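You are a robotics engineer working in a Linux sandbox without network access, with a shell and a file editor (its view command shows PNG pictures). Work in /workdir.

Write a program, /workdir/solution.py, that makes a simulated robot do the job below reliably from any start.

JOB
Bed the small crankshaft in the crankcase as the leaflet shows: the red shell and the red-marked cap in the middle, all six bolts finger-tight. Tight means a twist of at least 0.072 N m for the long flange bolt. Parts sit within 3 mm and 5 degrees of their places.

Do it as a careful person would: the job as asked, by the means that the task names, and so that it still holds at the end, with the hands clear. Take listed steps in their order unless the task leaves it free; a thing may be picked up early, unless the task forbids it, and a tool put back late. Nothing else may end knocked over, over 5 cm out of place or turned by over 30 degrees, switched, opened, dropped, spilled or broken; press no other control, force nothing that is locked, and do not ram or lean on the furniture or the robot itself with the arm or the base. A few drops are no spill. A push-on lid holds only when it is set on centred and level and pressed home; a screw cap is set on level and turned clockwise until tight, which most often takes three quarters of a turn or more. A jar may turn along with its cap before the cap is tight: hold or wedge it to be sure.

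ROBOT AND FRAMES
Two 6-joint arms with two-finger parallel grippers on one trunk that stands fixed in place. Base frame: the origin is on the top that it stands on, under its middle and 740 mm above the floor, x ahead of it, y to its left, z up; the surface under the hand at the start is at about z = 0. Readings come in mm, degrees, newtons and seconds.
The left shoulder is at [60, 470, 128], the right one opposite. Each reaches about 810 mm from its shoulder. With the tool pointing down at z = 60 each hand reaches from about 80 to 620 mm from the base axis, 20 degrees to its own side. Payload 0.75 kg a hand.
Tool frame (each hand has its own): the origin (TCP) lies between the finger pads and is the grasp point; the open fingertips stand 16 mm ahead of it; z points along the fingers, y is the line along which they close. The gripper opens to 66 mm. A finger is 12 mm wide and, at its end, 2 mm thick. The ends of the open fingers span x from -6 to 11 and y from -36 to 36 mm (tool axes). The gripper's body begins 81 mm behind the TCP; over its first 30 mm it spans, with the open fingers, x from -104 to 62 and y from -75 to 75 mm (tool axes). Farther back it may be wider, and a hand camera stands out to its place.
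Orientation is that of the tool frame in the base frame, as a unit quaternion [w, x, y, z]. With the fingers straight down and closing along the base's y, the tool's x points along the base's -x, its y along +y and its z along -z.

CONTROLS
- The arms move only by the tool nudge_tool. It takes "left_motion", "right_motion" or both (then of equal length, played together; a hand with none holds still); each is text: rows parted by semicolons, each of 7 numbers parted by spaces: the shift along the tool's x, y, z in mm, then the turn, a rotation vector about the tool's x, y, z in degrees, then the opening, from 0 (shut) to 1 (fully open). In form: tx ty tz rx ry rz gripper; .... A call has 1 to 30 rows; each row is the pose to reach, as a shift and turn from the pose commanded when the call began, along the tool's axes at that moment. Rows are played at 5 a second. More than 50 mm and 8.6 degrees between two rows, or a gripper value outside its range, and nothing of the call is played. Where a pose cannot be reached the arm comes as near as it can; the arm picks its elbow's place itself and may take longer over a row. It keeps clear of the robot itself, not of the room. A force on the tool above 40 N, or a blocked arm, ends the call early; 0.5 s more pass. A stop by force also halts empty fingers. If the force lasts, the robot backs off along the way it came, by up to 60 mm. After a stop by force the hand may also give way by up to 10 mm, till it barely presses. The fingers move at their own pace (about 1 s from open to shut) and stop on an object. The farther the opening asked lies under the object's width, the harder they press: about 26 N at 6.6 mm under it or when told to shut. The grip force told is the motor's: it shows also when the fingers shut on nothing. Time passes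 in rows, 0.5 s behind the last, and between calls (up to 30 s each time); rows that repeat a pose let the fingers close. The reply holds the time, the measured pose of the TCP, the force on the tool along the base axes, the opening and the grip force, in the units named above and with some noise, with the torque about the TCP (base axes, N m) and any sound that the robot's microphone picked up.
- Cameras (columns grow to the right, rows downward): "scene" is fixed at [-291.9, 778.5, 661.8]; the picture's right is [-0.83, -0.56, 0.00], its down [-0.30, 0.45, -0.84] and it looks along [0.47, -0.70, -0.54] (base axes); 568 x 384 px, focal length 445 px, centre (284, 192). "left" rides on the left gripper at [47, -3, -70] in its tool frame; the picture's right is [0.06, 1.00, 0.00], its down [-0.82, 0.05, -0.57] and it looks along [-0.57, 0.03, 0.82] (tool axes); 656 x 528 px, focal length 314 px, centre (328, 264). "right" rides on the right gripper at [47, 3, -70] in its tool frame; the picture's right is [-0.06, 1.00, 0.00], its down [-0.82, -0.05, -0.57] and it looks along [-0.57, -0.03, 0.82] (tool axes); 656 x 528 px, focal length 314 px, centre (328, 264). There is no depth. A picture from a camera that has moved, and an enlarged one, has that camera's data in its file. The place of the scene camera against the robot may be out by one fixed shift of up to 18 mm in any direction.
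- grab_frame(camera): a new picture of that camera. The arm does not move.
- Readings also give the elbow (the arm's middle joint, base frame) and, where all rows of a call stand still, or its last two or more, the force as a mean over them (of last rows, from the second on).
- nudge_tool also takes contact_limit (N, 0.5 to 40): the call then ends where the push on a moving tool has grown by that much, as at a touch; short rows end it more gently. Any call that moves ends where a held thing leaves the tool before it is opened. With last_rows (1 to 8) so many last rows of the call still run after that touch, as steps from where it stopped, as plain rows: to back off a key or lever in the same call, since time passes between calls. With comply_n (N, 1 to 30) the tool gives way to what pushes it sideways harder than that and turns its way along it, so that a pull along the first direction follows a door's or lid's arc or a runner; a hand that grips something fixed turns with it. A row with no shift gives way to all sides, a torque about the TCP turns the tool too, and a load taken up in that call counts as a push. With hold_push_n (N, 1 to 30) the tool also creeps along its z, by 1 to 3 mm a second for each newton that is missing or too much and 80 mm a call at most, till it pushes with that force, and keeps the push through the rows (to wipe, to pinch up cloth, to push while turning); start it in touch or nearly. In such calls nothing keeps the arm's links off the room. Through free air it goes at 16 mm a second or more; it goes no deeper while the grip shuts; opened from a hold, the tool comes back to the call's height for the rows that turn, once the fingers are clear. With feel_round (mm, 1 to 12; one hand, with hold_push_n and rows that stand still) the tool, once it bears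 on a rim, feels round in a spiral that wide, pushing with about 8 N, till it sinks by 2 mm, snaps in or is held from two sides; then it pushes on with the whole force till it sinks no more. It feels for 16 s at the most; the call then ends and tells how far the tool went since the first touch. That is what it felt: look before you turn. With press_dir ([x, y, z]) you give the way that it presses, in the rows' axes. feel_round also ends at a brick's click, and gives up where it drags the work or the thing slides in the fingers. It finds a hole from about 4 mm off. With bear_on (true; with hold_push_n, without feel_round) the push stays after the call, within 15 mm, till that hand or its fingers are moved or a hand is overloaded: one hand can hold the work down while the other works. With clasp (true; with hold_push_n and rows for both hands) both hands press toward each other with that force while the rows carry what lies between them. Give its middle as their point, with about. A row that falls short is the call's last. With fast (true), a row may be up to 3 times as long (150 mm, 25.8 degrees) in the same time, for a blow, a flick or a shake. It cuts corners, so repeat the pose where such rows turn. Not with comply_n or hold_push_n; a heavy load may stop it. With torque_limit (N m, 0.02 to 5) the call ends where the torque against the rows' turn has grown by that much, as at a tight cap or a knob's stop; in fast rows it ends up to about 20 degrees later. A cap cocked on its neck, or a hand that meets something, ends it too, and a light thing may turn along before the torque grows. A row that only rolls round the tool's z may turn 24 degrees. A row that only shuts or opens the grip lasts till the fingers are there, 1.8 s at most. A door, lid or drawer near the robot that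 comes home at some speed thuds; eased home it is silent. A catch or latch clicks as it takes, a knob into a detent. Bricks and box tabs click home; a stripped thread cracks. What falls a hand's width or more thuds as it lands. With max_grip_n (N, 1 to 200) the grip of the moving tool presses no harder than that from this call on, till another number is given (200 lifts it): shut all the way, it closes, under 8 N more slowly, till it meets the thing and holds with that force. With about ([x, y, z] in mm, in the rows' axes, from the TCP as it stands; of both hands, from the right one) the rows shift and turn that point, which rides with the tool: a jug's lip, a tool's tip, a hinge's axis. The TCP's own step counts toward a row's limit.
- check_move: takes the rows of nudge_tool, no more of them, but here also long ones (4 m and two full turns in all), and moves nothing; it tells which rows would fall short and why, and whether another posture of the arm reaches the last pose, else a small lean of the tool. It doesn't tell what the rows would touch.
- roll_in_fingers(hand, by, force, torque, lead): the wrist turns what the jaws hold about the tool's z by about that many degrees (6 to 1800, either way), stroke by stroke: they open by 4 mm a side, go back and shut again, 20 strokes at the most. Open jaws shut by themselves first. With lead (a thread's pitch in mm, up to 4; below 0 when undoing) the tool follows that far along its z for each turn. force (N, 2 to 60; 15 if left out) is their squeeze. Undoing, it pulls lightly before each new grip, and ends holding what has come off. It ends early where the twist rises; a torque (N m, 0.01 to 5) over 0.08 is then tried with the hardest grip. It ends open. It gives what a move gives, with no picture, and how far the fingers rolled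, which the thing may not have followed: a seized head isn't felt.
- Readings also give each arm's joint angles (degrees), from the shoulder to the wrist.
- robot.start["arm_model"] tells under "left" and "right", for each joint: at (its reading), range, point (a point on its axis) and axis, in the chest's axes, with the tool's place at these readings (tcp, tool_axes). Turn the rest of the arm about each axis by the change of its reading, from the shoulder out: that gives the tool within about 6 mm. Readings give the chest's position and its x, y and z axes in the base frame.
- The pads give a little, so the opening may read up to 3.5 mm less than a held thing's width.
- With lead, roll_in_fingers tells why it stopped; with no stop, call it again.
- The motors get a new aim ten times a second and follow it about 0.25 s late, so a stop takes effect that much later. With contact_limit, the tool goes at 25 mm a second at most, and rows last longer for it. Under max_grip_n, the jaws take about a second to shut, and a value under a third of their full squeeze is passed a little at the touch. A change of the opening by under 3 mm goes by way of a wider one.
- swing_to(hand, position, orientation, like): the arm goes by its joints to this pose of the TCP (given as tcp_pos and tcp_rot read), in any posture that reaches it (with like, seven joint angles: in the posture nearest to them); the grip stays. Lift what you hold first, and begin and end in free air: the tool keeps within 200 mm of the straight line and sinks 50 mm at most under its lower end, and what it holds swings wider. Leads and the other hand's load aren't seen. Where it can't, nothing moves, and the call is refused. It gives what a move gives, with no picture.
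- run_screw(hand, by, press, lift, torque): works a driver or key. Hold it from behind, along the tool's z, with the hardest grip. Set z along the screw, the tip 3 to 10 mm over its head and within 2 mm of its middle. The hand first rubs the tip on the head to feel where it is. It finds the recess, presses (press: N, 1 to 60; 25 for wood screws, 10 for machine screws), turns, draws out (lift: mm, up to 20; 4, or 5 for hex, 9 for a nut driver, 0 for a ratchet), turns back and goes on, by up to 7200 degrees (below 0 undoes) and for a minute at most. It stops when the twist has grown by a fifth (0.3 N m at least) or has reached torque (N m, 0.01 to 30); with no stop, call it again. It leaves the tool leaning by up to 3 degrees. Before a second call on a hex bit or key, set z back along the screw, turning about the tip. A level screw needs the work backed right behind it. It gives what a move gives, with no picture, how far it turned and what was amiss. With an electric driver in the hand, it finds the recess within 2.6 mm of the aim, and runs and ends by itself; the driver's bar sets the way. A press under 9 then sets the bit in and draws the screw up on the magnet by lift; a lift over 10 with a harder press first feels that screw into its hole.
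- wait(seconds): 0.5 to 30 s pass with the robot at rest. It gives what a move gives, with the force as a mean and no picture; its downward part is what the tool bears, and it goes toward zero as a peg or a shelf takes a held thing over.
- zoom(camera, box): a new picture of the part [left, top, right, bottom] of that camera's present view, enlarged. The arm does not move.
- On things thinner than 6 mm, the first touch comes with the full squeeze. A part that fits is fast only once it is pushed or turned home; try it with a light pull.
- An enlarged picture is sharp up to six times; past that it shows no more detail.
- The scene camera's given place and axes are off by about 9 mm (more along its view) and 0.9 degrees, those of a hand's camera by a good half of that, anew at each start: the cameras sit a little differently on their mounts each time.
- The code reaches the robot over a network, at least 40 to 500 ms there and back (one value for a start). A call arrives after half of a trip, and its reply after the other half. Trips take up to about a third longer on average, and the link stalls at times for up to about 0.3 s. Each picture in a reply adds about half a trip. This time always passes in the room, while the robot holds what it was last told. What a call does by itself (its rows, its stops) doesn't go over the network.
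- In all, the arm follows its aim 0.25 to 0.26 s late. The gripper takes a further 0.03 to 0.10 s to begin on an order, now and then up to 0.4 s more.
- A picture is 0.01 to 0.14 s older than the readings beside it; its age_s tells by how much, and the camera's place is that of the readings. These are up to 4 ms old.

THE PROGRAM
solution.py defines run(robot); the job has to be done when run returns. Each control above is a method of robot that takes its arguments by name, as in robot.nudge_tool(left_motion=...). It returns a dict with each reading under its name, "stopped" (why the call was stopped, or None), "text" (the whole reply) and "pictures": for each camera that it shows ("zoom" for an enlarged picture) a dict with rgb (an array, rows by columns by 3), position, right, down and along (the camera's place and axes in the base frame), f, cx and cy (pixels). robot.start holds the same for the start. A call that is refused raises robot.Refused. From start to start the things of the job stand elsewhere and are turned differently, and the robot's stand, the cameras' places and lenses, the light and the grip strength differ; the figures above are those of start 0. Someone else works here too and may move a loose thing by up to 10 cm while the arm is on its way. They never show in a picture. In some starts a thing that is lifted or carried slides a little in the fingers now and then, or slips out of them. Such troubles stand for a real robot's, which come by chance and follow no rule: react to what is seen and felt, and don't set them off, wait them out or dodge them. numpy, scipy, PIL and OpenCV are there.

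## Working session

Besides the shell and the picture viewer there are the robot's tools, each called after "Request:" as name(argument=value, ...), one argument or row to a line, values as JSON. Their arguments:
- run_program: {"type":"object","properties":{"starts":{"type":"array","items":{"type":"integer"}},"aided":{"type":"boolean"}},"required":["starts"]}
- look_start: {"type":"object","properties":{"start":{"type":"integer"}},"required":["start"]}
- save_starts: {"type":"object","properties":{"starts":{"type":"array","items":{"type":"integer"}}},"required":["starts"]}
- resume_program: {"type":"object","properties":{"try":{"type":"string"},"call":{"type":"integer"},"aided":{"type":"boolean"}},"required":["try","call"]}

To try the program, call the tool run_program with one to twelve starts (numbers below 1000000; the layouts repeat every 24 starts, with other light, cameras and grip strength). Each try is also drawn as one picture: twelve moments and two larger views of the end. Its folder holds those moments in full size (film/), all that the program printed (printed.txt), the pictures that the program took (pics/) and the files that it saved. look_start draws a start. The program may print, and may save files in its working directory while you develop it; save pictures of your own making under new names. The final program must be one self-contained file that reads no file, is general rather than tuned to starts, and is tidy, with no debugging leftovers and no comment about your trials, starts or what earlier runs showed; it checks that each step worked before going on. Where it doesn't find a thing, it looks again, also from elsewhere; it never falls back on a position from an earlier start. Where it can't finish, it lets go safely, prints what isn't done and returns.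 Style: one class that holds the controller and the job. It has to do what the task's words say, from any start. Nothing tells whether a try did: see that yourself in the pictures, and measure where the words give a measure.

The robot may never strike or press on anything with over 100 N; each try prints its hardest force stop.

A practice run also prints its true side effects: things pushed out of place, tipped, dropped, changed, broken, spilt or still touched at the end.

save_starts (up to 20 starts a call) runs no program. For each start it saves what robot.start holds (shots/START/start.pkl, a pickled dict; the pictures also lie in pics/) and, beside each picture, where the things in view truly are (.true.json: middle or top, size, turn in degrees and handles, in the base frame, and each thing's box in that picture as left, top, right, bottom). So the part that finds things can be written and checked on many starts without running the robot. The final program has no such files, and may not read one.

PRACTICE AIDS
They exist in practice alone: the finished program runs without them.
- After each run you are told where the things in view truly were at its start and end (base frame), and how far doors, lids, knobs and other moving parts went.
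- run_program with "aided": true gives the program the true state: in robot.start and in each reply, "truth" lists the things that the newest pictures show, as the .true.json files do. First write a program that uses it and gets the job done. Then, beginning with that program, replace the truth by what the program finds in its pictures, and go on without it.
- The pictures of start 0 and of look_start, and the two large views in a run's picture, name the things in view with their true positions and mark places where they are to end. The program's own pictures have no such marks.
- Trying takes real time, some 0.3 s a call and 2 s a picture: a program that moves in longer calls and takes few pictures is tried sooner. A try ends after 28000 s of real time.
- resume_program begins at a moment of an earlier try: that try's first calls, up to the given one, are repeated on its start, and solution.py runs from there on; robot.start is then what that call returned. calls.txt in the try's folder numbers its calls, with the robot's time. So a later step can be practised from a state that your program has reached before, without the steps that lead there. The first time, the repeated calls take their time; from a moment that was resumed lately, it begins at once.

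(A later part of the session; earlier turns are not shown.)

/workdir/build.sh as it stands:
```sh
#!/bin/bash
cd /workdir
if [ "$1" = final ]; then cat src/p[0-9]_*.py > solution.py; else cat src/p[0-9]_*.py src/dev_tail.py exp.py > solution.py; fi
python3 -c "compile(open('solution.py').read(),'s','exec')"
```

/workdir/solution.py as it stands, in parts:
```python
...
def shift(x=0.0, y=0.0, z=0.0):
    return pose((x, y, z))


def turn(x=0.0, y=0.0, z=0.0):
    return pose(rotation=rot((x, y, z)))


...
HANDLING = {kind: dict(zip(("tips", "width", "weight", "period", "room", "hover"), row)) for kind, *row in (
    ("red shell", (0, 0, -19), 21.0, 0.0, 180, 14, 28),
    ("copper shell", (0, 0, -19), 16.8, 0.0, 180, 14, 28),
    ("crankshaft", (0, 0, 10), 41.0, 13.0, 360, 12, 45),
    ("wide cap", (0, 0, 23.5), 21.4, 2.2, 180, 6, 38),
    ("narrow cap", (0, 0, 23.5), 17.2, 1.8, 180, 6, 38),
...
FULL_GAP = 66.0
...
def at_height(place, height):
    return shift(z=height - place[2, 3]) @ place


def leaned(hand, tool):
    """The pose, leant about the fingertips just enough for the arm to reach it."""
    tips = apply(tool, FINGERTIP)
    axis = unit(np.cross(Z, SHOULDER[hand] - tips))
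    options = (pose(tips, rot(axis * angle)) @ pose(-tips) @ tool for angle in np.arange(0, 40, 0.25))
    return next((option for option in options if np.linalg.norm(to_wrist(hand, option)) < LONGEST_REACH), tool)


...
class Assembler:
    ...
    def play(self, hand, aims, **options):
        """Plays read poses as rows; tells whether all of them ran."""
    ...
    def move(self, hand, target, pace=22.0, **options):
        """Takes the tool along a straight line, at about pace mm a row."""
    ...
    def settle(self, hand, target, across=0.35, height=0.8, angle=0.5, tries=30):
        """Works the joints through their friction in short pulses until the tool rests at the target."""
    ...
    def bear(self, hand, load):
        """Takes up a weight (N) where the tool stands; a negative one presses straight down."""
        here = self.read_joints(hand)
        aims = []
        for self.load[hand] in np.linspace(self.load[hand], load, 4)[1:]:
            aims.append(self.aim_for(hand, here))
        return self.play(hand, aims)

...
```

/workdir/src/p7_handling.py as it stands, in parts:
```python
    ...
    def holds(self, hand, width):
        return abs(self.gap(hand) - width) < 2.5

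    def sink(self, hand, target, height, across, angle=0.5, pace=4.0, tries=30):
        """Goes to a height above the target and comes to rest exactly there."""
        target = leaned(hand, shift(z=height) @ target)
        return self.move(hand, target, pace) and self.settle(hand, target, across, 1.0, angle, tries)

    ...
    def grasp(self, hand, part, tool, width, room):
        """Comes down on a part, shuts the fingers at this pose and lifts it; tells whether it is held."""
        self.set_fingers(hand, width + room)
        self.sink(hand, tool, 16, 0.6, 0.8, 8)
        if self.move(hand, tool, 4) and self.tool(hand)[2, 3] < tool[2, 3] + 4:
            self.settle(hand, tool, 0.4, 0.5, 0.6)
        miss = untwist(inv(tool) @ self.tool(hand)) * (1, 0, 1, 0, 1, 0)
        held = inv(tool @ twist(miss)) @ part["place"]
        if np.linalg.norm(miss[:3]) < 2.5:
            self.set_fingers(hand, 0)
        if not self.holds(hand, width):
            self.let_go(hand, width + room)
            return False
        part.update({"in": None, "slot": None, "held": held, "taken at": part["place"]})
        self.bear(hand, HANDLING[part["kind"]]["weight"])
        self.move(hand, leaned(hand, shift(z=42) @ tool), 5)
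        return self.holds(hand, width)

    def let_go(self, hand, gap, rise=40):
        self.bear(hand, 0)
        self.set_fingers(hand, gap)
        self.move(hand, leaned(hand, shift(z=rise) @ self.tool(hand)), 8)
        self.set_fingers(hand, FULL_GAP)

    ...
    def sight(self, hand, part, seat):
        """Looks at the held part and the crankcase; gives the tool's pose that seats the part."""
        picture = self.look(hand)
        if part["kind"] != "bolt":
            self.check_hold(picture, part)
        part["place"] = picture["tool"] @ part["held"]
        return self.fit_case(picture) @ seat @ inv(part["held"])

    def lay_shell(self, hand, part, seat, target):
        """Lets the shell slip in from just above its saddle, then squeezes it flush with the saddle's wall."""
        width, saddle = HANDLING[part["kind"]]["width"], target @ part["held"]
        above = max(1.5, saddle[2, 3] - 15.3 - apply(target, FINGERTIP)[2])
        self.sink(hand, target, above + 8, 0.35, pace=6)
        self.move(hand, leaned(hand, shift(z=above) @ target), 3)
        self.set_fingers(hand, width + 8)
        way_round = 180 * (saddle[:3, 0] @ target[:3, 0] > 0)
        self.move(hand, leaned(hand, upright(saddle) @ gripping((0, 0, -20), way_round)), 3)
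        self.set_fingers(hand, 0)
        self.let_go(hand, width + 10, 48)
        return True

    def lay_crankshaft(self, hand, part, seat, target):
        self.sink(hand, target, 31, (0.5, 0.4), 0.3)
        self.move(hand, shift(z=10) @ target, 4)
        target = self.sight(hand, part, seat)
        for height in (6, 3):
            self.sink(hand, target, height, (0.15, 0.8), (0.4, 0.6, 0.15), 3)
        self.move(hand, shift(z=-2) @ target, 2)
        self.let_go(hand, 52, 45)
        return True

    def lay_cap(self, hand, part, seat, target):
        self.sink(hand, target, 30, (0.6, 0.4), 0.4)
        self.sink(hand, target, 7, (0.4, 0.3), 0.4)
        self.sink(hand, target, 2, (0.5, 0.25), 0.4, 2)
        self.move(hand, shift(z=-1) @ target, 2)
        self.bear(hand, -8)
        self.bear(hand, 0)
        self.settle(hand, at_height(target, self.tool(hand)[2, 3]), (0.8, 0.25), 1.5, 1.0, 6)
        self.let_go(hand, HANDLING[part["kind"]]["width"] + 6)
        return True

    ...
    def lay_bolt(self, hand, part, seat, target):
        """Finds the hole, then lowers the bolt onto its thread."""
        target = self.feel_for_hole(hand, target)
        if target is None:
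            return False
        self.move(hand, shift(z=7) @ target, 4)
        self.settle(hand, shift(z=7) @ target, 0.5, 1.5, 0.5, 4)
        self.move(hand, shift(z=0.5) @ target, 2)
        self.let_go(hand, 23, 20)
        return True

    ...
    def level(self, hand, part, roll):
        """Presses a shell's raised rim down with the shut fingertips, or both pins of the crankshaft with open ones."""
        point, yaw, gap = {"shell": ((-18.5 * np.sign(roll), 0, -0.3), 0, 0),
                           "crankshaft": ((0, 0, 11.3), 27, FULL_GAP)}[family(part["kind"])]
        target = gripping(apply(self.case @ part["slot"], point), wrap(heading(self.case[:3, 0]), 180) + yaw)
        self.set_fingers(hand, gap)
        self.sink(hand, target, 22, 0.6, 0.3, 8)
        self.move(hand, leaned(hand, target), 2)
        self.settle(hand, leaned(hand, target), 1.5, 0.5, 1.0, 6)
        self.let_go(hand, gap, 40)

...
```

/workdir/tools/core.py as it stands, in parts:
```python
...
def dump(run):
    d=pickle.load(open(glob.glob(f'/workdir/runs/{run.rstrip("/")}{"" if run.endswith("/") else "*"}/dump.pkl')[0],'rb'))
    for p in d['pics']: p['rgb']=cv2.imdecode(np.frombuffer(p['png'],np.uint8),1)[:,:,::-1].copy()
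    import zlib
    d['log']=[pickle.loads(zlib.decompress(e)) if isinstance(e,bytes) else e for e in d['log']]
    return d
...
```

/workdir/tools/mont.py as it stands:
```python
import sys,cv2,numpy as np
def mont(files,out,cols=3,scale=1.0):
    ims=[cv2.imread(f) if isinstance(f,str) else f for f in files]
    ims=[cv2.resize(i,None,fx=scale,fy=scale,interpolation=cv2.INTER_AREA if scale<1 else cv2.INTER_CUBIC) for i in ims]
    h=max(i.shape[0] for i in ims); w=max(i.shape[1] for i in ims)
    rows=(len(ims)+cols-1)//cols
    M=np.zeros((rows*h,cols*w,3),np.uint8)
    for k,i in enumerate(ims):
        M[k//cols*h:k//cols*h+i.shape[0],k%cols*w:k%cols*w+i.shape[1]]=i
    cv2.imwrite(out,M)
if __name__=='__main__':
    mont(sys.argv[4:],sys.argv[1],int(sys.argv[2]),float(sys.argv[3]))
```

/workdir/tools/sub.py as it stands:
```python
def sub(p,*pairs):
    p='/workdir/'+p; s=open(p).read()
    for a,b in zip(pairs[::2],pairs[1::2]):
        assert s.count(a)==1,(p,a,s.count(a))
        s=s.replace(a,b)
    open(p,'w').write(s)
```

```bash
cd /workdir; awk '($1>=775 && $1<=850) || $1>=1785' runs/044_start110/notes.txt | cut -c1-150 | head -70; sed -n '/^def crankshaft_shape/,/^def /p' src/p3_models.py
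```

```text
778 t1296   settle True 13 [0.4 -0.5 -0.5 -0.1 -0.1 0.1] z 121.3
779 t1300   settle True 0 [-0.0 1.0 -0.1 0.0 -0.0 0.0] z 99.3
779 t1300  let go at [0.0 -1.0 11.4] gap 65.8 F [0.4, 0.1, 0.6]
785 t1308  case [-0.1 0.6 -1.0 0.1 -0.1 -0.0]
785 t1308 INSPECT crankshaft [0.0 0.0 0.0] 0.84 [0.2 -0.3 0.0 -0.1 -3.0 0.1]
785 t1308 LEVEL crankshaft -3.05
790 t1316   settle True 3 [-0.1 0.5 0.6 0.1 -0.0 0.1] z 121.3
791 t1320   settle True 0 [-0.2 0.7 -0.2 0.1 -0.0 -0.1] z 99.3
791 t1320  let go at [0.2 -0.7 11.5] gap 65.9 F [0.1, 0.8, 0.1]
797 t1328  case [-0.3 0.4 -0.8 0.0 -0.1 -0.1]
797 t1328 INSPECT crankshaft [0.0 0.0 0.0] 0.83 [0.2 -0.3 -0.1 -0.1 -3.2 0.2]
797 t1328 LEVEL crankshaft -3.18
799 t1332   settle True 0 [-0.1 -0.5 0.3 -0.2 -0.1 -0.0] z 121.3
800 t1336   settle True 0 [-0.5 1.2 -0.1 0.2 0.0 0.0] z 99.3
800 t1336  let go at [0.6 -1.2 11.4] gap 66.0 F [1.7, -3.5, -0.2]
806 t1344  case [-0.3 0.4 -0.8 0.0 -0.1 -0.1]
806 t1344 INSPECT crankshaft [0.0 0.0 0.0] 0.86 [0.2 -0.3 -0.1 -0.1 -3.4 0.2]
806 t1344 MARK install bolt
806 t1344 TAKE right bolt [11.5 -307.6 46.2]
812 t1356  standing bolt holder 0.79 [-0.3 -0.2 0.2 0.1 -0.1 0.1] at [26.0 -257.9 2.4]
816 t1361  standing bolt 0.87 [-0.9 -0.8 -0.0 -0.0 -0.0 1.2] at [12.5 -306.3 45.2]
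818 t1364   settle True 0 [-0.0 0.3 0.8 0.3 0.2 0.3] z 81.21
825 t1375   settle True 6 [-0.0 -0.1 -0.2 -0.1 -0.0 -0.0] z 65.21
828 t1381  grasp True 12.1
828 t1381 taken bolt True 12.1
832 t1387  held bolt 0.75 [0.6 -0.1 0.0 -0.1 -0.3 -0.0]
836 t1394  case [-0.2 -0.8 -0.3 -0.0 -0.0 -0.1]
839 t1399   settle True 2 [0.3 -0.2 -0.5 -0.1 -0.0 0.0] z 161.83
840 t1401  hole [0.0 0.0 0.0]
842 t1404   settle True 1 [-0.1 0.3 0.1 0.0 0.0 -0.0] z 134.83
843 t1406  let go at [-28.5 -0.7 40.9] gap 12.1 F [0.2, -3.3, -2.6]
849 t1415  case [0.0 -0.7 -0.7 -0.0 -0.0 -0.1]
849 t1415 INSPECT bolt [-26.5 0.0 36.0] 0.78 [-0.3 -0.1 0.0 0.0 0.0 -3.2]
849 t1415 TAKE left bolt [134.1 31.0 108.0]
1788 t2918   settle True 0 [-0.4 -0.2 -0.5 -0.1 0.0 0.8] z 121.88
1790 t2921   resists True 0.34 11.9 11.9
1791 t2923  let go at [24.1 65.1 34.5] gap 24.1 F [-1.1, 0.2, -0.5]
1795 t2929  run in True 2180 free 0.11 max 0.19
1797 t2930  case [0.2 0.7 -0.2 0.1 0.0 0.0]
1797 t2930 INSPECT bolt [26.5 66.0 28.4] 0.75 [-0.2 -0.1 -0.2 -0.0 -0.0 -14.0]
1797 t2930 TIGHT True
1802 t2940  case [-0.0 0.5 -0.9 0.0 -0.0 0.0]
1802 t2940 INSPECT crankshaft [0.0 0.0 0.0] 0.76 [0.2 -0.4 -0.2 -0.1 -5.5 0.1]
1802 t2940 LEVEL crankshaft -5.46
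1806 t2947   settle True 2 [0.3 0.0 0.1 0.1 -0.2 -0.1] z 121.3
1808 t2952   settle True 1 [-0.2 -0.5 -0.0 0.1 0.1 0.2] z 99.3
1808 t2952  let go at [0.3 0.5 11.3] gap 65.5 F [1.6, -4.5, 3.4]
1814 t2960  case [-0.0 0.5 -0.8 0.0 -0.1 -0.0]
1814 t2960 INSPECT crankshaft [0.0 0.0 0.0] 0.81 [0.2 -0.6 -0.1 0.0 -3.3 0.1]
1814 t2960 LEVEL crankshaft -3.35
1817 t2966   settle True 1 [-0.2 -0.3 0.9 -0.1 0.0 0.1] z 121.3
1818 t2969   settle True 0 [-0.5 -0.4 -0.2 -0.2 0.0 -0.1] z 99.3
1818 t2969  let go at [0.5 0.5 11.5] gap 65.2 F [-1.2, 3.1, -0.6]
1824 t2977  case [-0.1 0.6 -0.9 0.0 -0.1 -0.1]
1824 t2977 INSPECT crankshaft [0.0 0.0 0.0] 0.81 [0.2 -0.6 -0.1 -0.0 -3.5 0.1]
1824 t2977 LEVEL crankshaft -3.5
1834 t2992   settle True 8 [-0.4 0.3 -0.2 0.1 0.1 0.1] z 121.3
1835 t2996   settle True 0 [0.8 -0.4 -0.3 0.2 -0.1 -0.1] z 99.3
1835 t2996  let go at [-0.8 0.3 11.6] gap 65.4 F [-2.1, 1.4, -1.5]
1841 t3004  case [-0.2 0.7 -0.9 0.1 -0.1 -0.0]
1841 t3004 INSPECT crankshaft [0.0 0.0 0.0] 0.81 [0.2 -0.6 -0.1 -0.0 -3.5 0.1]
def crankshaft_shape():
    """The origin is the middle of the middle journal; the flange is at -y, the keyway on top."""
    edges, solids, rounds = [], [], []
    corner, tangent = 57.7, 72.4
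    for s in (-1, 1):
        pin = -s * X
        flank = np.cos(np.radians(tangent)) * pin + np.sin(np.radians(tangent)) * Z
        profile = [31 * (np.sin(a) * Z - np.cos(a) * pin) for a in np.radians(np.linspace(-corner, corner, 9))]
        profile += [15 * pin + 15.5 * (np.sin(a) * Z + np.cos(a) * pin)
                    for a in np.radians(np.linspace(-tangent, tangent, 9))]
        for inner, outer in ((11.5, 20.5), (46.5, 55.4)):
            solids.append(solid([point + s * y * Y for point in profile for y in (inner + 0.5, outer - 0.5)]))
            edges.append(line(profile[8] + s * (inner + 1) * Y, profile[8] + s * (outer - 1) * Y))
            for y, chamfer in ((inner, 1), (inner + 1, 0), (outer - 1, 0), (outer, 1)):
                edges += [arc(s * y * Y, 31 - chamfer, -pin, Z, (2 - corner, corner - 2), step=2),
                          arc(s * y * Y + 15 * pin, 15.5 - chamfer, pin, Z, (-tangent, tangent), step=2),
                          line(s * y * Y + profile[8] - chamfer * flank,
                               s * y * Y + 15 * pin + (15.5 - chamfer) * flank, step=2)]
        rounds += [(15 * pin + s * 20.5 * Y, 15 * pin + s * 46.5 * Y, 12, ANY), (s * 55.4 * Y, s * 78 * Y, 15, ANY)]
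    rounds += [(-11.5 * Y, 11.5 * Y, 15, ANY), (-78 * Y, -85 * Y, 22.5, ANY), (78 * Y, 104 * Y, 11, ANY)]
    for start, end, radius, _ in rounds:
        solids.append(rod(start, end, radius, 16))
        edges += [arc(start, radius, X, Z, step=2), arc(end, radius, X, Z, step=2)]
    return shape(edges, solids, rounds)


def cap_shape(half, marked):
```

```bash
cd /workdir; awk '($1>=250 && $1<=290) || ($1>=1420 && $1<=1470)' runs/044_start117/notes.txt | cut -c1-150 | head -60; echo ------; awk '($1>=440 && $1<=520)' runs/044_start114/notes.txt | cut -c1-150 | head -40
```

```text
252 t446  held crankshaft 0.87 [0.1 0.0 -0.2 0.1 -0.0 0.3]
252 t446  case [0.2 0.7 -0.3 -0.0 0.0 0.0]
259 t457 >> row 3 (left hand): the force on the tool passed its limit at 40 N (the read
260 t458   settle False 7 [-1.9 -1.8 6.5 -0.5 0.1 -0.1] z 128.86
263 t461  held crankshaft 0.88 [-0.0 0.0 -0.1 0.0 -0.0 -0.0]
263 t461  case [0.1 0.5 -0.2 0.0 -0.0 -0.0]
278 t480   settle True 14 [-0.1 -0.4 -0.5 -0.1 0.1 0.0] z 104.0
281 t484   settle True 2 [-0.0 -0.3 -0.0 -0.1 -0.0 -0.0] z 101.0
282 t486  let go at [-0.0 0.6 9.6] gap 41.1 F [1.0, -2.1, -12.0]
288 t494  case [0.3 0.5 -0.3 0.0 0.1 0.0]
288 t494 INSPECT crankshaft [0.0 0.0 0.0] 0.83 [0.2 0.2 -0.3 -0.2 0.3 -0.0]
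288 t494 MARK install narrow cap
288 t494 TAKE right narrow cap [200.4 -390.2 -0.1]
1424 t2171   settle True 0 [0.1 0.4 0.1 0.0 0.1 1.4] z 122.29
1436 t2185   settle True 0 [-0.5 0.8 0.3 0.2 0.0 1.1] z 122.29
1449 t2200  let go at [-24.5 -68.7 34.0] gap 23.8 F [-0.7, -2.9, -2.0]
1453 t2206  run in False 2304 free 0.12 max 0.18
1455 t2207  case [-0.1 1.4 -0.1 -0.1 -0.2 -0.0]
1455 t2207 INSPECT bolt [-26.5 -66.0 28.0] 0.76 [-0.0 -0.2 0.2 -0.0 -0.0 0.9]
1462 t2222  standing bolt 0.95 [0.0 0.2 0.0 -0.0 0.0 2.4] at [135.0 -85.9 100.0]
1467 t2234   settle True 1 [0.3 0.3 0.3 0.1 -0.1 -0.3] z 120.01
1469 t2237   resists True 0.36 11.7 11.7
1470 t2238  let go at [-25.9 -69.4 31.7] gap 24.0 F [-0.8, -2.9, -1.1]
------
444 t810   settle True 4 [0.4 0.1 -0.3 0.0 -0.0 0.1] z 111.52
444 t810  let go at [-0.1 -66.5 23.8] gap 17.3 F [-1.0, -4.6, -2.7]
450 t819  case [-0.5 -0.2 -0.2 0.0 -0.0 0.1]
450 t819 INSPECT narrow cap [0.0 -66.0 0.0] 0.83 [0.3 -0.4 0.0 0.0 -0.4 -0.1]
450 t819 MARK install narrow cap
450 t819 TAKE right narrow cap [332.0 -264.6 -0.9]
455 t828  standing narrow cap 0.87 [1.4 2.1 -0.4 0.0 -0.0 0.4] at [329.8 -265.7 -1.3]
459 t833  standing narrow cap 0.93 [1.3 -0.6 -0.0 0.0 -0.0 0.2] at [328.9 -264.6 -0.7]
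462 t839   settle True 1 [-0.4 -0.1 -0.4 0.1 -0.1 0.1] z 54.83
463 t841   settle True 0 [0.1 0.4 0.5 0.3 -0.3 -0.2] z 38.83
466 t847  grasp True 17.7
466 t847 taken narrow cap True 17.7
471 t858  held narrow cap 0.81 [0.2 0.1 -3.4 -0.1 -0.0 -0.2]
471 t858  case [0.2 -0.0 0.3 -0.1 0.1 -0.0]
486 t880   settle True 14 [0.1 -0.2 -0.6 -0.1 -0.1 0.1] z 144.64
487 t882 >> row 9 (right hand): the held thing left the tool; the commanded pose is now
500 t901   settle True 11 [-0.4 -0.0 -0.7 -0.0 0.1 -0.2] z 116.64
506 t909   settle True 3 [-0.0 -0.0 0.1 -0.1 -0.1 0.2] z 117.47
506 t909  let go at [0.5 66.2 29.3] gap 0.0 F [1.0, 1.5, 1.9]
512 t919  case [0.3 0.1 0.4 -0.2 -0.0 -0.0]
512 t919 INSPECT narrow cap [0.0 66.0 0.0] 0.78 [-0.3 0.4 0.1 -0.1 0.3 1.8]
512 t919 MARK install wide cap
512 t919 TAKE right wide cap [191.6 -224.9 -0.0]
517 t928  standing wide cap 0.86 [0.7 2.9 -0.5 -0.0 -0.0 0.3] at [190.1 -227.4 -0.6]
```

```bash
cd /workdir; cat src/p8_recovery.py; cat tools/sub.py
```

```text
    # ------------------------------------------------------------ parts that have fallen

    def bodies(self, part):
        """The solids and poses of the mast and of all things but this part."""
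        return [(MAST_FOOT, np.eye(4))] + [
            (SHAPES[thing["kind"]]["solids"] + BULK.get(thing["kind"], []), thing["place"])
            for thing in self.things if thing is not part]

    def obstructed(self, points, part):
        """Which of the points lie in the bench, the mast or a thing other than this part."""
        return np.any([inside(apply(inv(place), points), solids) for solids, place in self.bodies(part)]
                      + [points[:, 2] < 0], axis=0)

    def could_rest(self, part, place):
        """Whether a part at this pose would be borne by something, and be neither in a thing nor one itself."""
        in_slot = any(same_place(holder["place"] @ slot, place) for holder, slot in self.free_slots(part))
        if in_slot and place[2, 2] > 0.7:
            return True
        model = fallen_shape(part["kind"])
        points, core = apply(place, model["edges"][:, :3]), apply(place, model["core"])
        kin = [other for other in self.things if other is not part and family(other["kind"]) == family(part["kind"])]
        return (self.obstructed(points - 4 * Z, part).any() and self.obstructed(points + 4 * Z, part).mean() < 0.08
                and all(np.linalg.norm((core - apply(other["place"], model["core"])).mean(0)) > 10 for other in kin)
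                and all(np.linalg.norm((core.mean(0) - SHOULDER[hand])[:2]) > 105 for hand in HANDS))

    def free_slots(self, part):
        """The empty places for this part, each a holder and a slot in it: its own holder's, then the crankcase's."""
        holder, kin = part["holder"], [other for other in self.things if family(other["kind"]) == family(part["kind"])]
        slots = [(holder, slot) for _, slot in CONTENTS[holder["kind"]]] if holder else []
        slots += [(self.crankcase, seat) for seat in SEATS[family(part["kind"])]]
        return [(holder, slot) for holder, slot in slots
                if not any(other["in"] is holder and same_place(slot, other["slot"]) for other in kin)]

    def screens(self, picture, part):
        """All that may hide the fallen part in this picture."""
        return [({"solids": solids}, inv(picture["camera"]) @ place) for solids, place in self.bodies(part)]

    def toward_leaflet(self, points):
        """How far points lie beyond the crankcase's middle on the leaflet's side; 0 past the leaflet's ends."""
        return apply(inv(self.case), points)[..., 0] * (np.abs(points[..., 1]) < 420)

    def guesses(self, picture, part):
        """Points where this picture may show the middle of the fallen part, the likeliest first."""
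        model, screens, points = fallen_shape(part["kind"]), self.screens(picture, part), []
        found = [fit for (up, period), height in itertools.product(WAYS_UP[family(part["kind"])], model["floors"][::2])
                 for fit in scan(picture, model, period, shift(z=height + 2) @ resting(model, up), screens)]
        for share, place in sorted(found, key=lambda fit: -fit[0]):
            middle = apply(place, model["core"].mean(0))
            if (share > 0.3 and self.could_rest(part, place) and self.toward_leaflet(middle) < 230
                    and all(np.linalg.norm(middle - point) > 15 for point in points)):
                points.append(middle)
        return points

    def ways_of_lying(self, part, point):
        """How a part may lie near a point, in a slot or not: a model, first poses and how far off they may be."""
        kind, fallen, foot = part["kind"], fallen_shape(part["kind"]), point * (1, 1, 0)
        turns = {"bolt": [turn(z=angle) for angle in range(0, 60, 10)], "cap": [turn()]}.get(
            family(kind), [turn(y=angle) for angle in range(-40, 41, 8)])
        for holder, slot in self.free_slots(part):
            if np.linalg.norm(((holder["place"] @ slot)[:3, 3] - point)[:2]) < 35:
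                yield SHAPES[kind], [holder["place"] @ slot @ turned for turned in turns], 4.5
        for (up, period), height in itertools.product(WAYS_UP[family(kind)], fallen["floors"]):
            rest = shift(z=height) @ resting(fallen, up)
            rest = pose(-apply(rest, fallen["core"].mean(0)) * (1, 1, 0)) @ rest
            if self.obstructed(foot + (height - 3) * Z + grid(X, Y, 20, 10), part).any():
                yield (SHAPES[kind] if up[2] == 1 else fallen,
                       [pose(foot, rot(Z * yaw)) @ rest for yaw in range(0, period, 6)], 18)

    def recognise(self, part, pictures, point):
        """Tries all ways of lying near a point on pictures from two sides; gives the best share of edges and pose."""
        kind, camera, fits = part["kind"], pictures[0]["camera"], [(0.0, None)]
        views = [(picture, [picture["fingers"]] + self.screens(picture, part)) for picture in pictures]
        for model, places, half in self.ways_of_lying(part, point):
            for _, start in sweep(pictures[0], model, [inv(camera) @ place for place in places],
                                  grid(camera[0, :3], camera[1, :3], half, 1.5), views[0][1][:1], 1.5):
                for spread, doubt in ((level_spread(camera @ start, 4, 0.7, 5), 0), ((4, 4, 4, 9, 9, 9), 0.07)):
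                    place = camera @ fit_model(views, model, start, spread, 3.0)[0]
                    if self.could_rest(part, place) and ("cap" not in kind or place[2, 2] > -0.7
                                                         or shows_lining(pictures[1], place)):
                        shares = [self.fit(picture, model, place, [0.7] * 6, 1.5, others)[1]
                                  for picture, others in views]
                        fits.append((np.mean(shares) - doubt + 0.03 * place[2, 2], place))
        return max(fits, key=lambda fit: fit[0])

    def examine(self, part, point):
        hand = HANDS[int(point[1] < 0)]
        across, pictures = unit(np.cross(Z, point - SHOULDER[hand])), []
        corners = point + grid(X, Y, 1, 2) * (30 + np.ptp(fallen_shape(part["kind"])["core"]))
        for aside in (-50, 50):
            above = point + aside * across
            above -= max(self.toward_leaflet(above) - 170, 0) * self.case[:3, 0]
            self.travel(hand, at_height(pointing_down(above), TRAVEL_HEIGHT))
            pictures.append(self.look(hand, corners))
        return self.recognise(part, pictures, point)

    def places_to_seek(self, part):
        """Points where a fallen part may be: where it was last, then what pictures from all over the bench suggest."""
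        last = apply(part["place"], fallen_shape(part["kind"])["core"].mean(0))
        yield np.r_[last[:2], min(last[2], 10 + CASE_HEIGHT * self.obstructed(np.array([(*last[:2], 40)]), part)[0])]
        stops = [(x, y * side) for x, y in ((-60, 200), (70, 110), (200, 170), (70, 300), (250, 450))
                 for side in (-1, 1)]
        stops = sorted(stops + [(last[0] - 40, last[1] + aside) for aside in (-30, 30)],
                       key=lambda stop: np.linalg.norm(stop - last[:2] + (40, 0)))
        slots = sorted((apply(holder["place"], slot[:3, 3]) for holder, slot in self.free_slots(part)),
                       key=lambda slot: np.linalg.norm((slot - last)[:2]))
        for index, (x, y) in enumerate(stops):
            yield from self.guesses(self.look_over(HANDS[int(y < 0)], x, y), part)[:3]
            yield from slots[index:index + 1]

    def hunt(self, part):
        """Seeks a fallen part and notes its pose."""
        share, place, tried = 0.53, None, []
        for point in self.places_to_seek(part):
            if all(np.linalg.norm((point - earlier)[:2]) > 8 for earlier in tried):
                tried.append(point)
                share, place = max((share, place), self.examine(part, point), key=lambda fit: fit[0])
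            if share > 0.66 - 0.01 * min(len(tried), 8):
                break
        if place is None:
            raise RuntimeError(f"a {part['kind']} that slipped from the fingers was not found again")
        part["place"] = place @ turn(z=heading(place[2, :2])) if part["kind"] == "bolt" else place

    def stands_ready(self, part):
        """Whether a part stands as it can be taken: upright on the bench, in its holder or in a seat."""
        if part["place"][2, 2] < np.cos(np.radians(9)):
            return False
        for holder, slot in self.free_slots(part):
            if same_place(holder["place"] @ slot, part["place"]):
                part.update({"in": holder, "slot": slot})
                return True
        if part["holder"] is None and part["place"][2, 3] < 3 and part["place"][2, 2] > np.cos(np.radians(4)):
            part["place"] = at_height(upright(part["place"]), 0)
            return True
        return False

    def bare_spot(self, hand, part):
        """A place beside the arm with nothing on it, nor where the hand reaches out when it leans."""
        side = SIDE[hand]
        picture = self.look_over(hand, 270, 490 * side)
        spots = [np.array((x, y * side, 0.0)) for y in (460, 490, 430) for x in (290, 320, 350)]
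        area = np.vstack([grid(X, Y, 50, 10), 80 * side * Y + grid(X, 0.5 * Y, 80, 10)])

        def covered(spot):
            points = (spot + area)[np.linalg.norm((spot + area - part["place"][:3, 3])[:, :2], axis=1) > 60]
            return np.sum(clutter(picture, apply(inv(picture["camera"]), points)) == 1)
        return min(spots, key=covered)

    def regrasps(self, hand, part, spot):
        """Ways (grip, goal, width) to bring a fallen part a step nearer to standing ready, the best first.

        At the bare spot a part is turned over by taking it with the hand leaning and rolling the wrist."""
        kind, model, away, ways = part["kind"], fallen_shape(part["kind"]), SIDE[hand] * Y, []
        same = [np.eye(4)] + [turn(z=180)] * (HANDLING[kind]["period"] == 180)

        def at_spot(up, outward):
            rest = resting(model, up)
            return pose(spot, rot(Z * (heading(away) - heading(rest[:3, :3] @ outward)))) @ rest

        for alike, (up, point, closing, width, onto) in itertools.product(same, regrips(kind)):
            place = part["place"] @ alike
            if angle_between(place[2, :3], up) > 50:
                continue
            turns = angle_between(up, onto) > 1
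            steps = [(up, at_spot(up, onto if turns else np.cross(up, closing)), 5)]
            there = np.linalg.norm((place[:3, 3] - spot)[:2]) < 45 and angle_between(place[:3, :3] @ onto, away) < 35
            if part["holder"] and onto[2] == 1 and (there and kind == "bolt" or not turns):
                steps += [(onto, holder["place"] @ slot @ turn(z=yaw), 0) for holder, slot in self.free_slots(part)
                          for yaw in range(0, 360, 20 if kind == "bolt" else HANDLING[kind]["period"])
                          if holder is part["holder"]]
            elif turns and there:
                steps += [(onto, at_spot(onto, up), 0)]
            for (top, goal, cost), sign in itertools.product(steps, (-1, 1)):
                ahead = -unit(np.cross(closing, np.cross(place[2, :3] + top, closing)))
                axes = np.stack([sign * np.cross(closing, ahead), sign * closing, ahead], axis=1)
                grip = pose(point + 2.5 * ahead, axes) @ pose(-FINGERTIP)
                if within_reach(hand, place @ grip) and within_reach(hand, goal @ grip):
                    body = np.vstack([apply(where @ grip, HAND_OUTLINE) for where in (place, goal)])
                    by_leaflet = self.toward_leaflet(body) > 115 + body[:, 2] / 2
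                    risk = (10 * self.obstructed(apply(place @ grip, finger_outline(width + 10)), part).sum()
                            + by_leaflet.sum() - min(body[:, 2].min(), 40) / 40)
                    if not self.obstructed(body, part).any():
                        ways.append((cost + risk, alike @ grip, goal @ inv(alike), width))
        return [way[1:] for way in sorted(ways, key=lambda way: way[0])]

    def transfer(self, hand, part, grip, goal, width):
        """Takes a fallen part with this grip (the tool's pose in its frame) and puts it down at the goal."""
        model = fallen_shape(part["kind"])
        self.travel(hand, shift(z=50) @ part["place"] @ grip)
        middle = apply(part["place"], model["core"].mean(0))
        picture = self.look(hand, middle + grid(X, Y, 1, 2) * np.ptp(model["core"]))
        place, share = self.fit(picture, model, part["place"], level_spread(part["place"], 3, 0.2, 3), 3.0,
                                self.occluders(picture, [part]))
        if share > 0.5:
            part["place"] = place
        if self.grasp(hand, part, part["place"] @ grip, width, 12):
            self.put_down(hand, part, goal)

    def put_down(self, hand, part, goal):
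        """Sets the held part down on the bench, in its holder or in a seat, and lets go."""
        holder, width = part["holder"], self.gap(hand)
        self.travel(hand, shift(z=45) @ goal @ inv(part["held"]))
        if self.gap(hand) < 3:
            part["place"] = self.tool(hand) @ part["held"]
            return
        stowing = holder and np.linalg.norm((goal - holder["place"])[:2, 3]) < 60
        if stowing:
            place, share = self.fit_standing(self.look(hand), holder, 4, (-2, 0, 2), 0.2)
            goal = (place if share > 0.45 else holder["place"]) @ inv(holder["place"]) @ goal
        part["place"], target = goal, goal @ inv(part["held"])
        if part["kind"] == "bolt" and goal[2, 2] > 0.9:
            if self.feel_for_hole(hand, shift(z=-6) @ target) is None:
                self.move(hand, shift(z=30) @ target, 3)
            self.let_go(hand, 27)
        else:
            self.sink(hand, target, 12, 0.8, 1.0, 6)
            self.move(hand, shift(z=1 if stowing else -1) @ target, 2)
            self.let_go(hand, width + 12, 50)
        part["held"] = None
        self.call("wait", seconds=3)

    def empty_hands(self):
        """Puts what is still held back where it was taken, and opens the fingers."""
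        for hand in HANDS:
            for part in self.things:
                if part["held"] is not None and self.opening[hand] == 0 and self.gap(hand) > 4:
                    self.put_down(hand, part, part["taken at"])
            if self.opening[hand] < 1:
                self.let_go(hand, self.gap(hand) + 10, 20)
        for part in self.things:
            part["held"] = None

    def recover(self, part):
        """Finds a part that has slipped from the fingers and sets it up to be taken again."""
        part.update({"in": None, "slot": None, "missed": 0})
        for _ in range(10):
            self.empty_hands()
            self.hunt(part)
            if self.stands_ready(part):
                return
            hand = HANDS[int(part["place"][1, 3] < 0)]
            if part["holder"]:
                hand = HANDS[int(part["holder"]["place"][1, 3] < 0)]
                self.locate(hand, part["holder"], pointing_down(part["holder"]["place"][:3, 3]))
            way = next((way for way in self.regrasps(hand, part, self.bare_spot(hand, part))[:12]
                        if self.clear(hand, part["place"] @ way[0]) and self.clear(hand, way[1] @ way[0])), None)
            if way is not None:
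                self.transfer(hand, part, *way)
            elif not self.drag(hand, part):
                break
        raise RuntimeError(f"a {part['kind']} that slipped from the fingers could not be set up again")
def sub(p,*pairs):
    p='/workdir/'+p; s=open(p).read()
    for a,b in zip(pairs[::2],pairs[1::2]):
        assert s.count(a)==1,(p,a,s.count(a))
        s=s.replace(a,b)
    open(p,'w').write(s)
```

```bash
cd /workdir; cat > /tmp/q.py <<'E'
import sys; sys.path.insert(0,'tools')
from core import *
d=dump('044_start117/')
for n,c,a,r in d['log']:
    if 252<=n<=264 and 'left_tcp_pos' in r:
        rows=a.get('left_motion','').split(';')
        print(n,c,len(rows),r['t'],r['left_tcp_pos'],r['left_ft_force'],r['left_finger_gap'],rows[0][:60])
        if r.get('stopped'): print('    ',r['stopped'])
E
python3 /tmp/q.py
```

```text
253 nudge_tool 7 449.3 [161.4, -18.2, 124.9] [3.0, -15.1, -12.3] 41.1 -0.229 -0.305 -7.942 0.969 -0.206 0.110 0.000
254 nudge_tool 3 450.5 [162.1, -17.5, 126.6] [4.0, -18.9, -11.0] 41.1 2.692 -2.318 -15.267 1.748 -0.582 0.190 0.000
255 nudge_tool 3 451.7 [161.7, -18.9, 126.4] [4.4, -18.6, -10.6] 41.1 4.104 -3.397 -17.551 2.227 -0.382 0.462 0.000
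256 nudge_tool 3 453.0 [162.0, -18.5, 126.6] [4.1, -17.2, -11.8] 41.1 0.243 -2.376 -20.458 2.404 -0.627 0.132 0.000
257 nudge_tool 3 454.2 [161.2, -18.4, 127.2] [2.8, -11.1, -14.3] 41.1 0.585 -2.828 -21.070 2.523 -0.535 0.098 0.000
258 nudge_tool 3 455.4 [161.5, -20.1, 130.4] [3.5, -19.2, -10.6] 41.1 -0.166 -2.875 -22.084 2.582 -0.809 0.140 0.000
259 nudge_tool 3 456.6 [163.4, -16.4, 124.5] [0.8, 1.1, -4.5] 41.1 0.909 3.949 -12.841 0.872 -0.413 0.056 0.000
     stopped in row 3 (left hand): the force on the tool passed its limit at 40 N (the readings are from after the stop); the commanded pose is now the measured one
260 swing_to 1 457.5 [163.5, -16.4, 124.6] [1.5, -2.8, -11.0] 41.1 
261 nudge_tool 7 459.5 [160.7, -18.3, 107.4] [-1.4, 3.1, -18.1] 41.1 1.999 2.124 15.067 -1.852 0.643 -0.104 0.000
262 wait 1 460.8 [161.2, -18.2, 108.2] [-2.0, 2.8, -17.8] 41.1 
264 nudge_tool 4 462.9 [161.9, -19.0, 105.8] [2.3, -10.2, -10.8] 41.1 1.080 1.318 -7.711 0.534 -0.192 0.210 0.000
```

```bash
cd /workdir; cat > /tmp/e.py <<'E'
import sys; sys.path.insert(0,'tools')
from sub import sub
sub('src/p7_handling.py',
'''            self.let_go(hand, width + room)
            return False
        part.update({"in": None''','''            self.let_go(hand, width + room)
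            return False
        if part["kind"] == "bolt" and part["in"] is self.crankcase:
            # The slightest clockwise turn catches the thread.
            self.play(hand, [self.aim[hand] @ turn(z=-20)] * 2)
            tool = tool @ turn(z=-20)
        part.update({"in": None''',
'''    def lay_shell(self''','''    def lower(self, hand, part, target, *steps):
        """Sinks the held part toward the target in steps, each as sink takes it; tells whether it is still held."""
        width = HANDLING[part["kind"]]["width"]
        for step in steps:
            if self.holds(hand, width):
                self.sink(hand, target, *step)
        return self.holds(hand, width)

    def lay_shell(self''',
'''        self.sink(hand, target, above + 8, 0.35, pace=6)
        self.move(hand, leaned(hand, shift(z=above) @ target), 3)
''','''        if self.lower(hand, part, target, (above + 8, 0.35, 0.5, 6)):
            self.move(hand, leaned(hand, shift(z=above) @ target), 3)
''',
'''        self.sink(hand, target, 31, (0.5, 0.4), 0.3)
        self.move(hand, shift(z=10) @ target, 4)
        target = self.sight(hand, part, seat)
        for height in (6, 3):
            self.sink(hand, target, height, (0.15, 0.8), (0.4, 0.6, 0.15), 3)
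        self.move(hand, shift(z=-2) @ target, 2)
''','''        if self.lower(hand, part, target, (33, (0.5, 0.4), 0.3)):
            self.move(hand, shift(z=10) @ target, 4)
            target = self.sight(hand, part, seat)
        if self.lower(hand, part, target, *[(height, (0.15, 0.8), (0.4, 0.6, 0.15), 3) for height in (6, 3)]):
            self.move(hand, shift(z=-2) @ target, 2)
''',
'''        self.sink(hand, target, 30, (0.6, 0.4), 0.4)
        self.sink(hand, target, 7, (0.4, 0.3), 0.4)
        self.sink(hand, target, 2, (0.5, 0.25), 0.4, 2)
        self.move(hand, shift(z=-1) @ target, 2)
        self.bear(hand, -8)
        self.bear(hand, 0)
        self.settle(hand, at_height(target, self.tool(hand)[2, 3]), (0.8, 0.25), 1.5, 1.0, 6)
''','''        if self.lower(hand, part, target, (30, (0.6, 0.4), 0.4), (7, (0.4, 0.3), 0.4), (2, (0.5, 0.25), 0.4, 2)):
            self.move(hand, shift(z=-1) @ target, 2)
            self.bear(hand, -8)
            self.bear(hand, 0)
            self.settle(hand, at_height(target, self.tool(hand)[2, 3]), (0.8, 0.25), 1.5, 1.0, 6)
''',
'''        self.move(hand, shift(z=7) @ target, 4)
        self.settle(hand, shift(z=7) @ target, 0.5, 1.5, 0.5, 4)
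        self.move(hand, shift(z=0.5) @ target, 2)
''','''        if self.holds(hand, HANDLING["bolt"]["width"]) and self.move(hand, shift(z=7) @ target, 4):
            self.settle(hand, shift(z=7) @ target, 0.5, 1.5, 0.5, 4)
            self.move(hand, shift(z=0.5) @ target, 2)
''',
'((0, 0, 11.3), 27, FULL_GAP)','((0, 0, 10.3), 27, FULL_GAP)')
E
python3 /tmp/e.py; ./build.sh; python3 -c "import ast;ast.parse(open('solution.py').read())"; cat exp.py; grep -n "^RESUME" solution.py
```

```text
def experiment(d):
    d.work()
1942:RESUME=None
```

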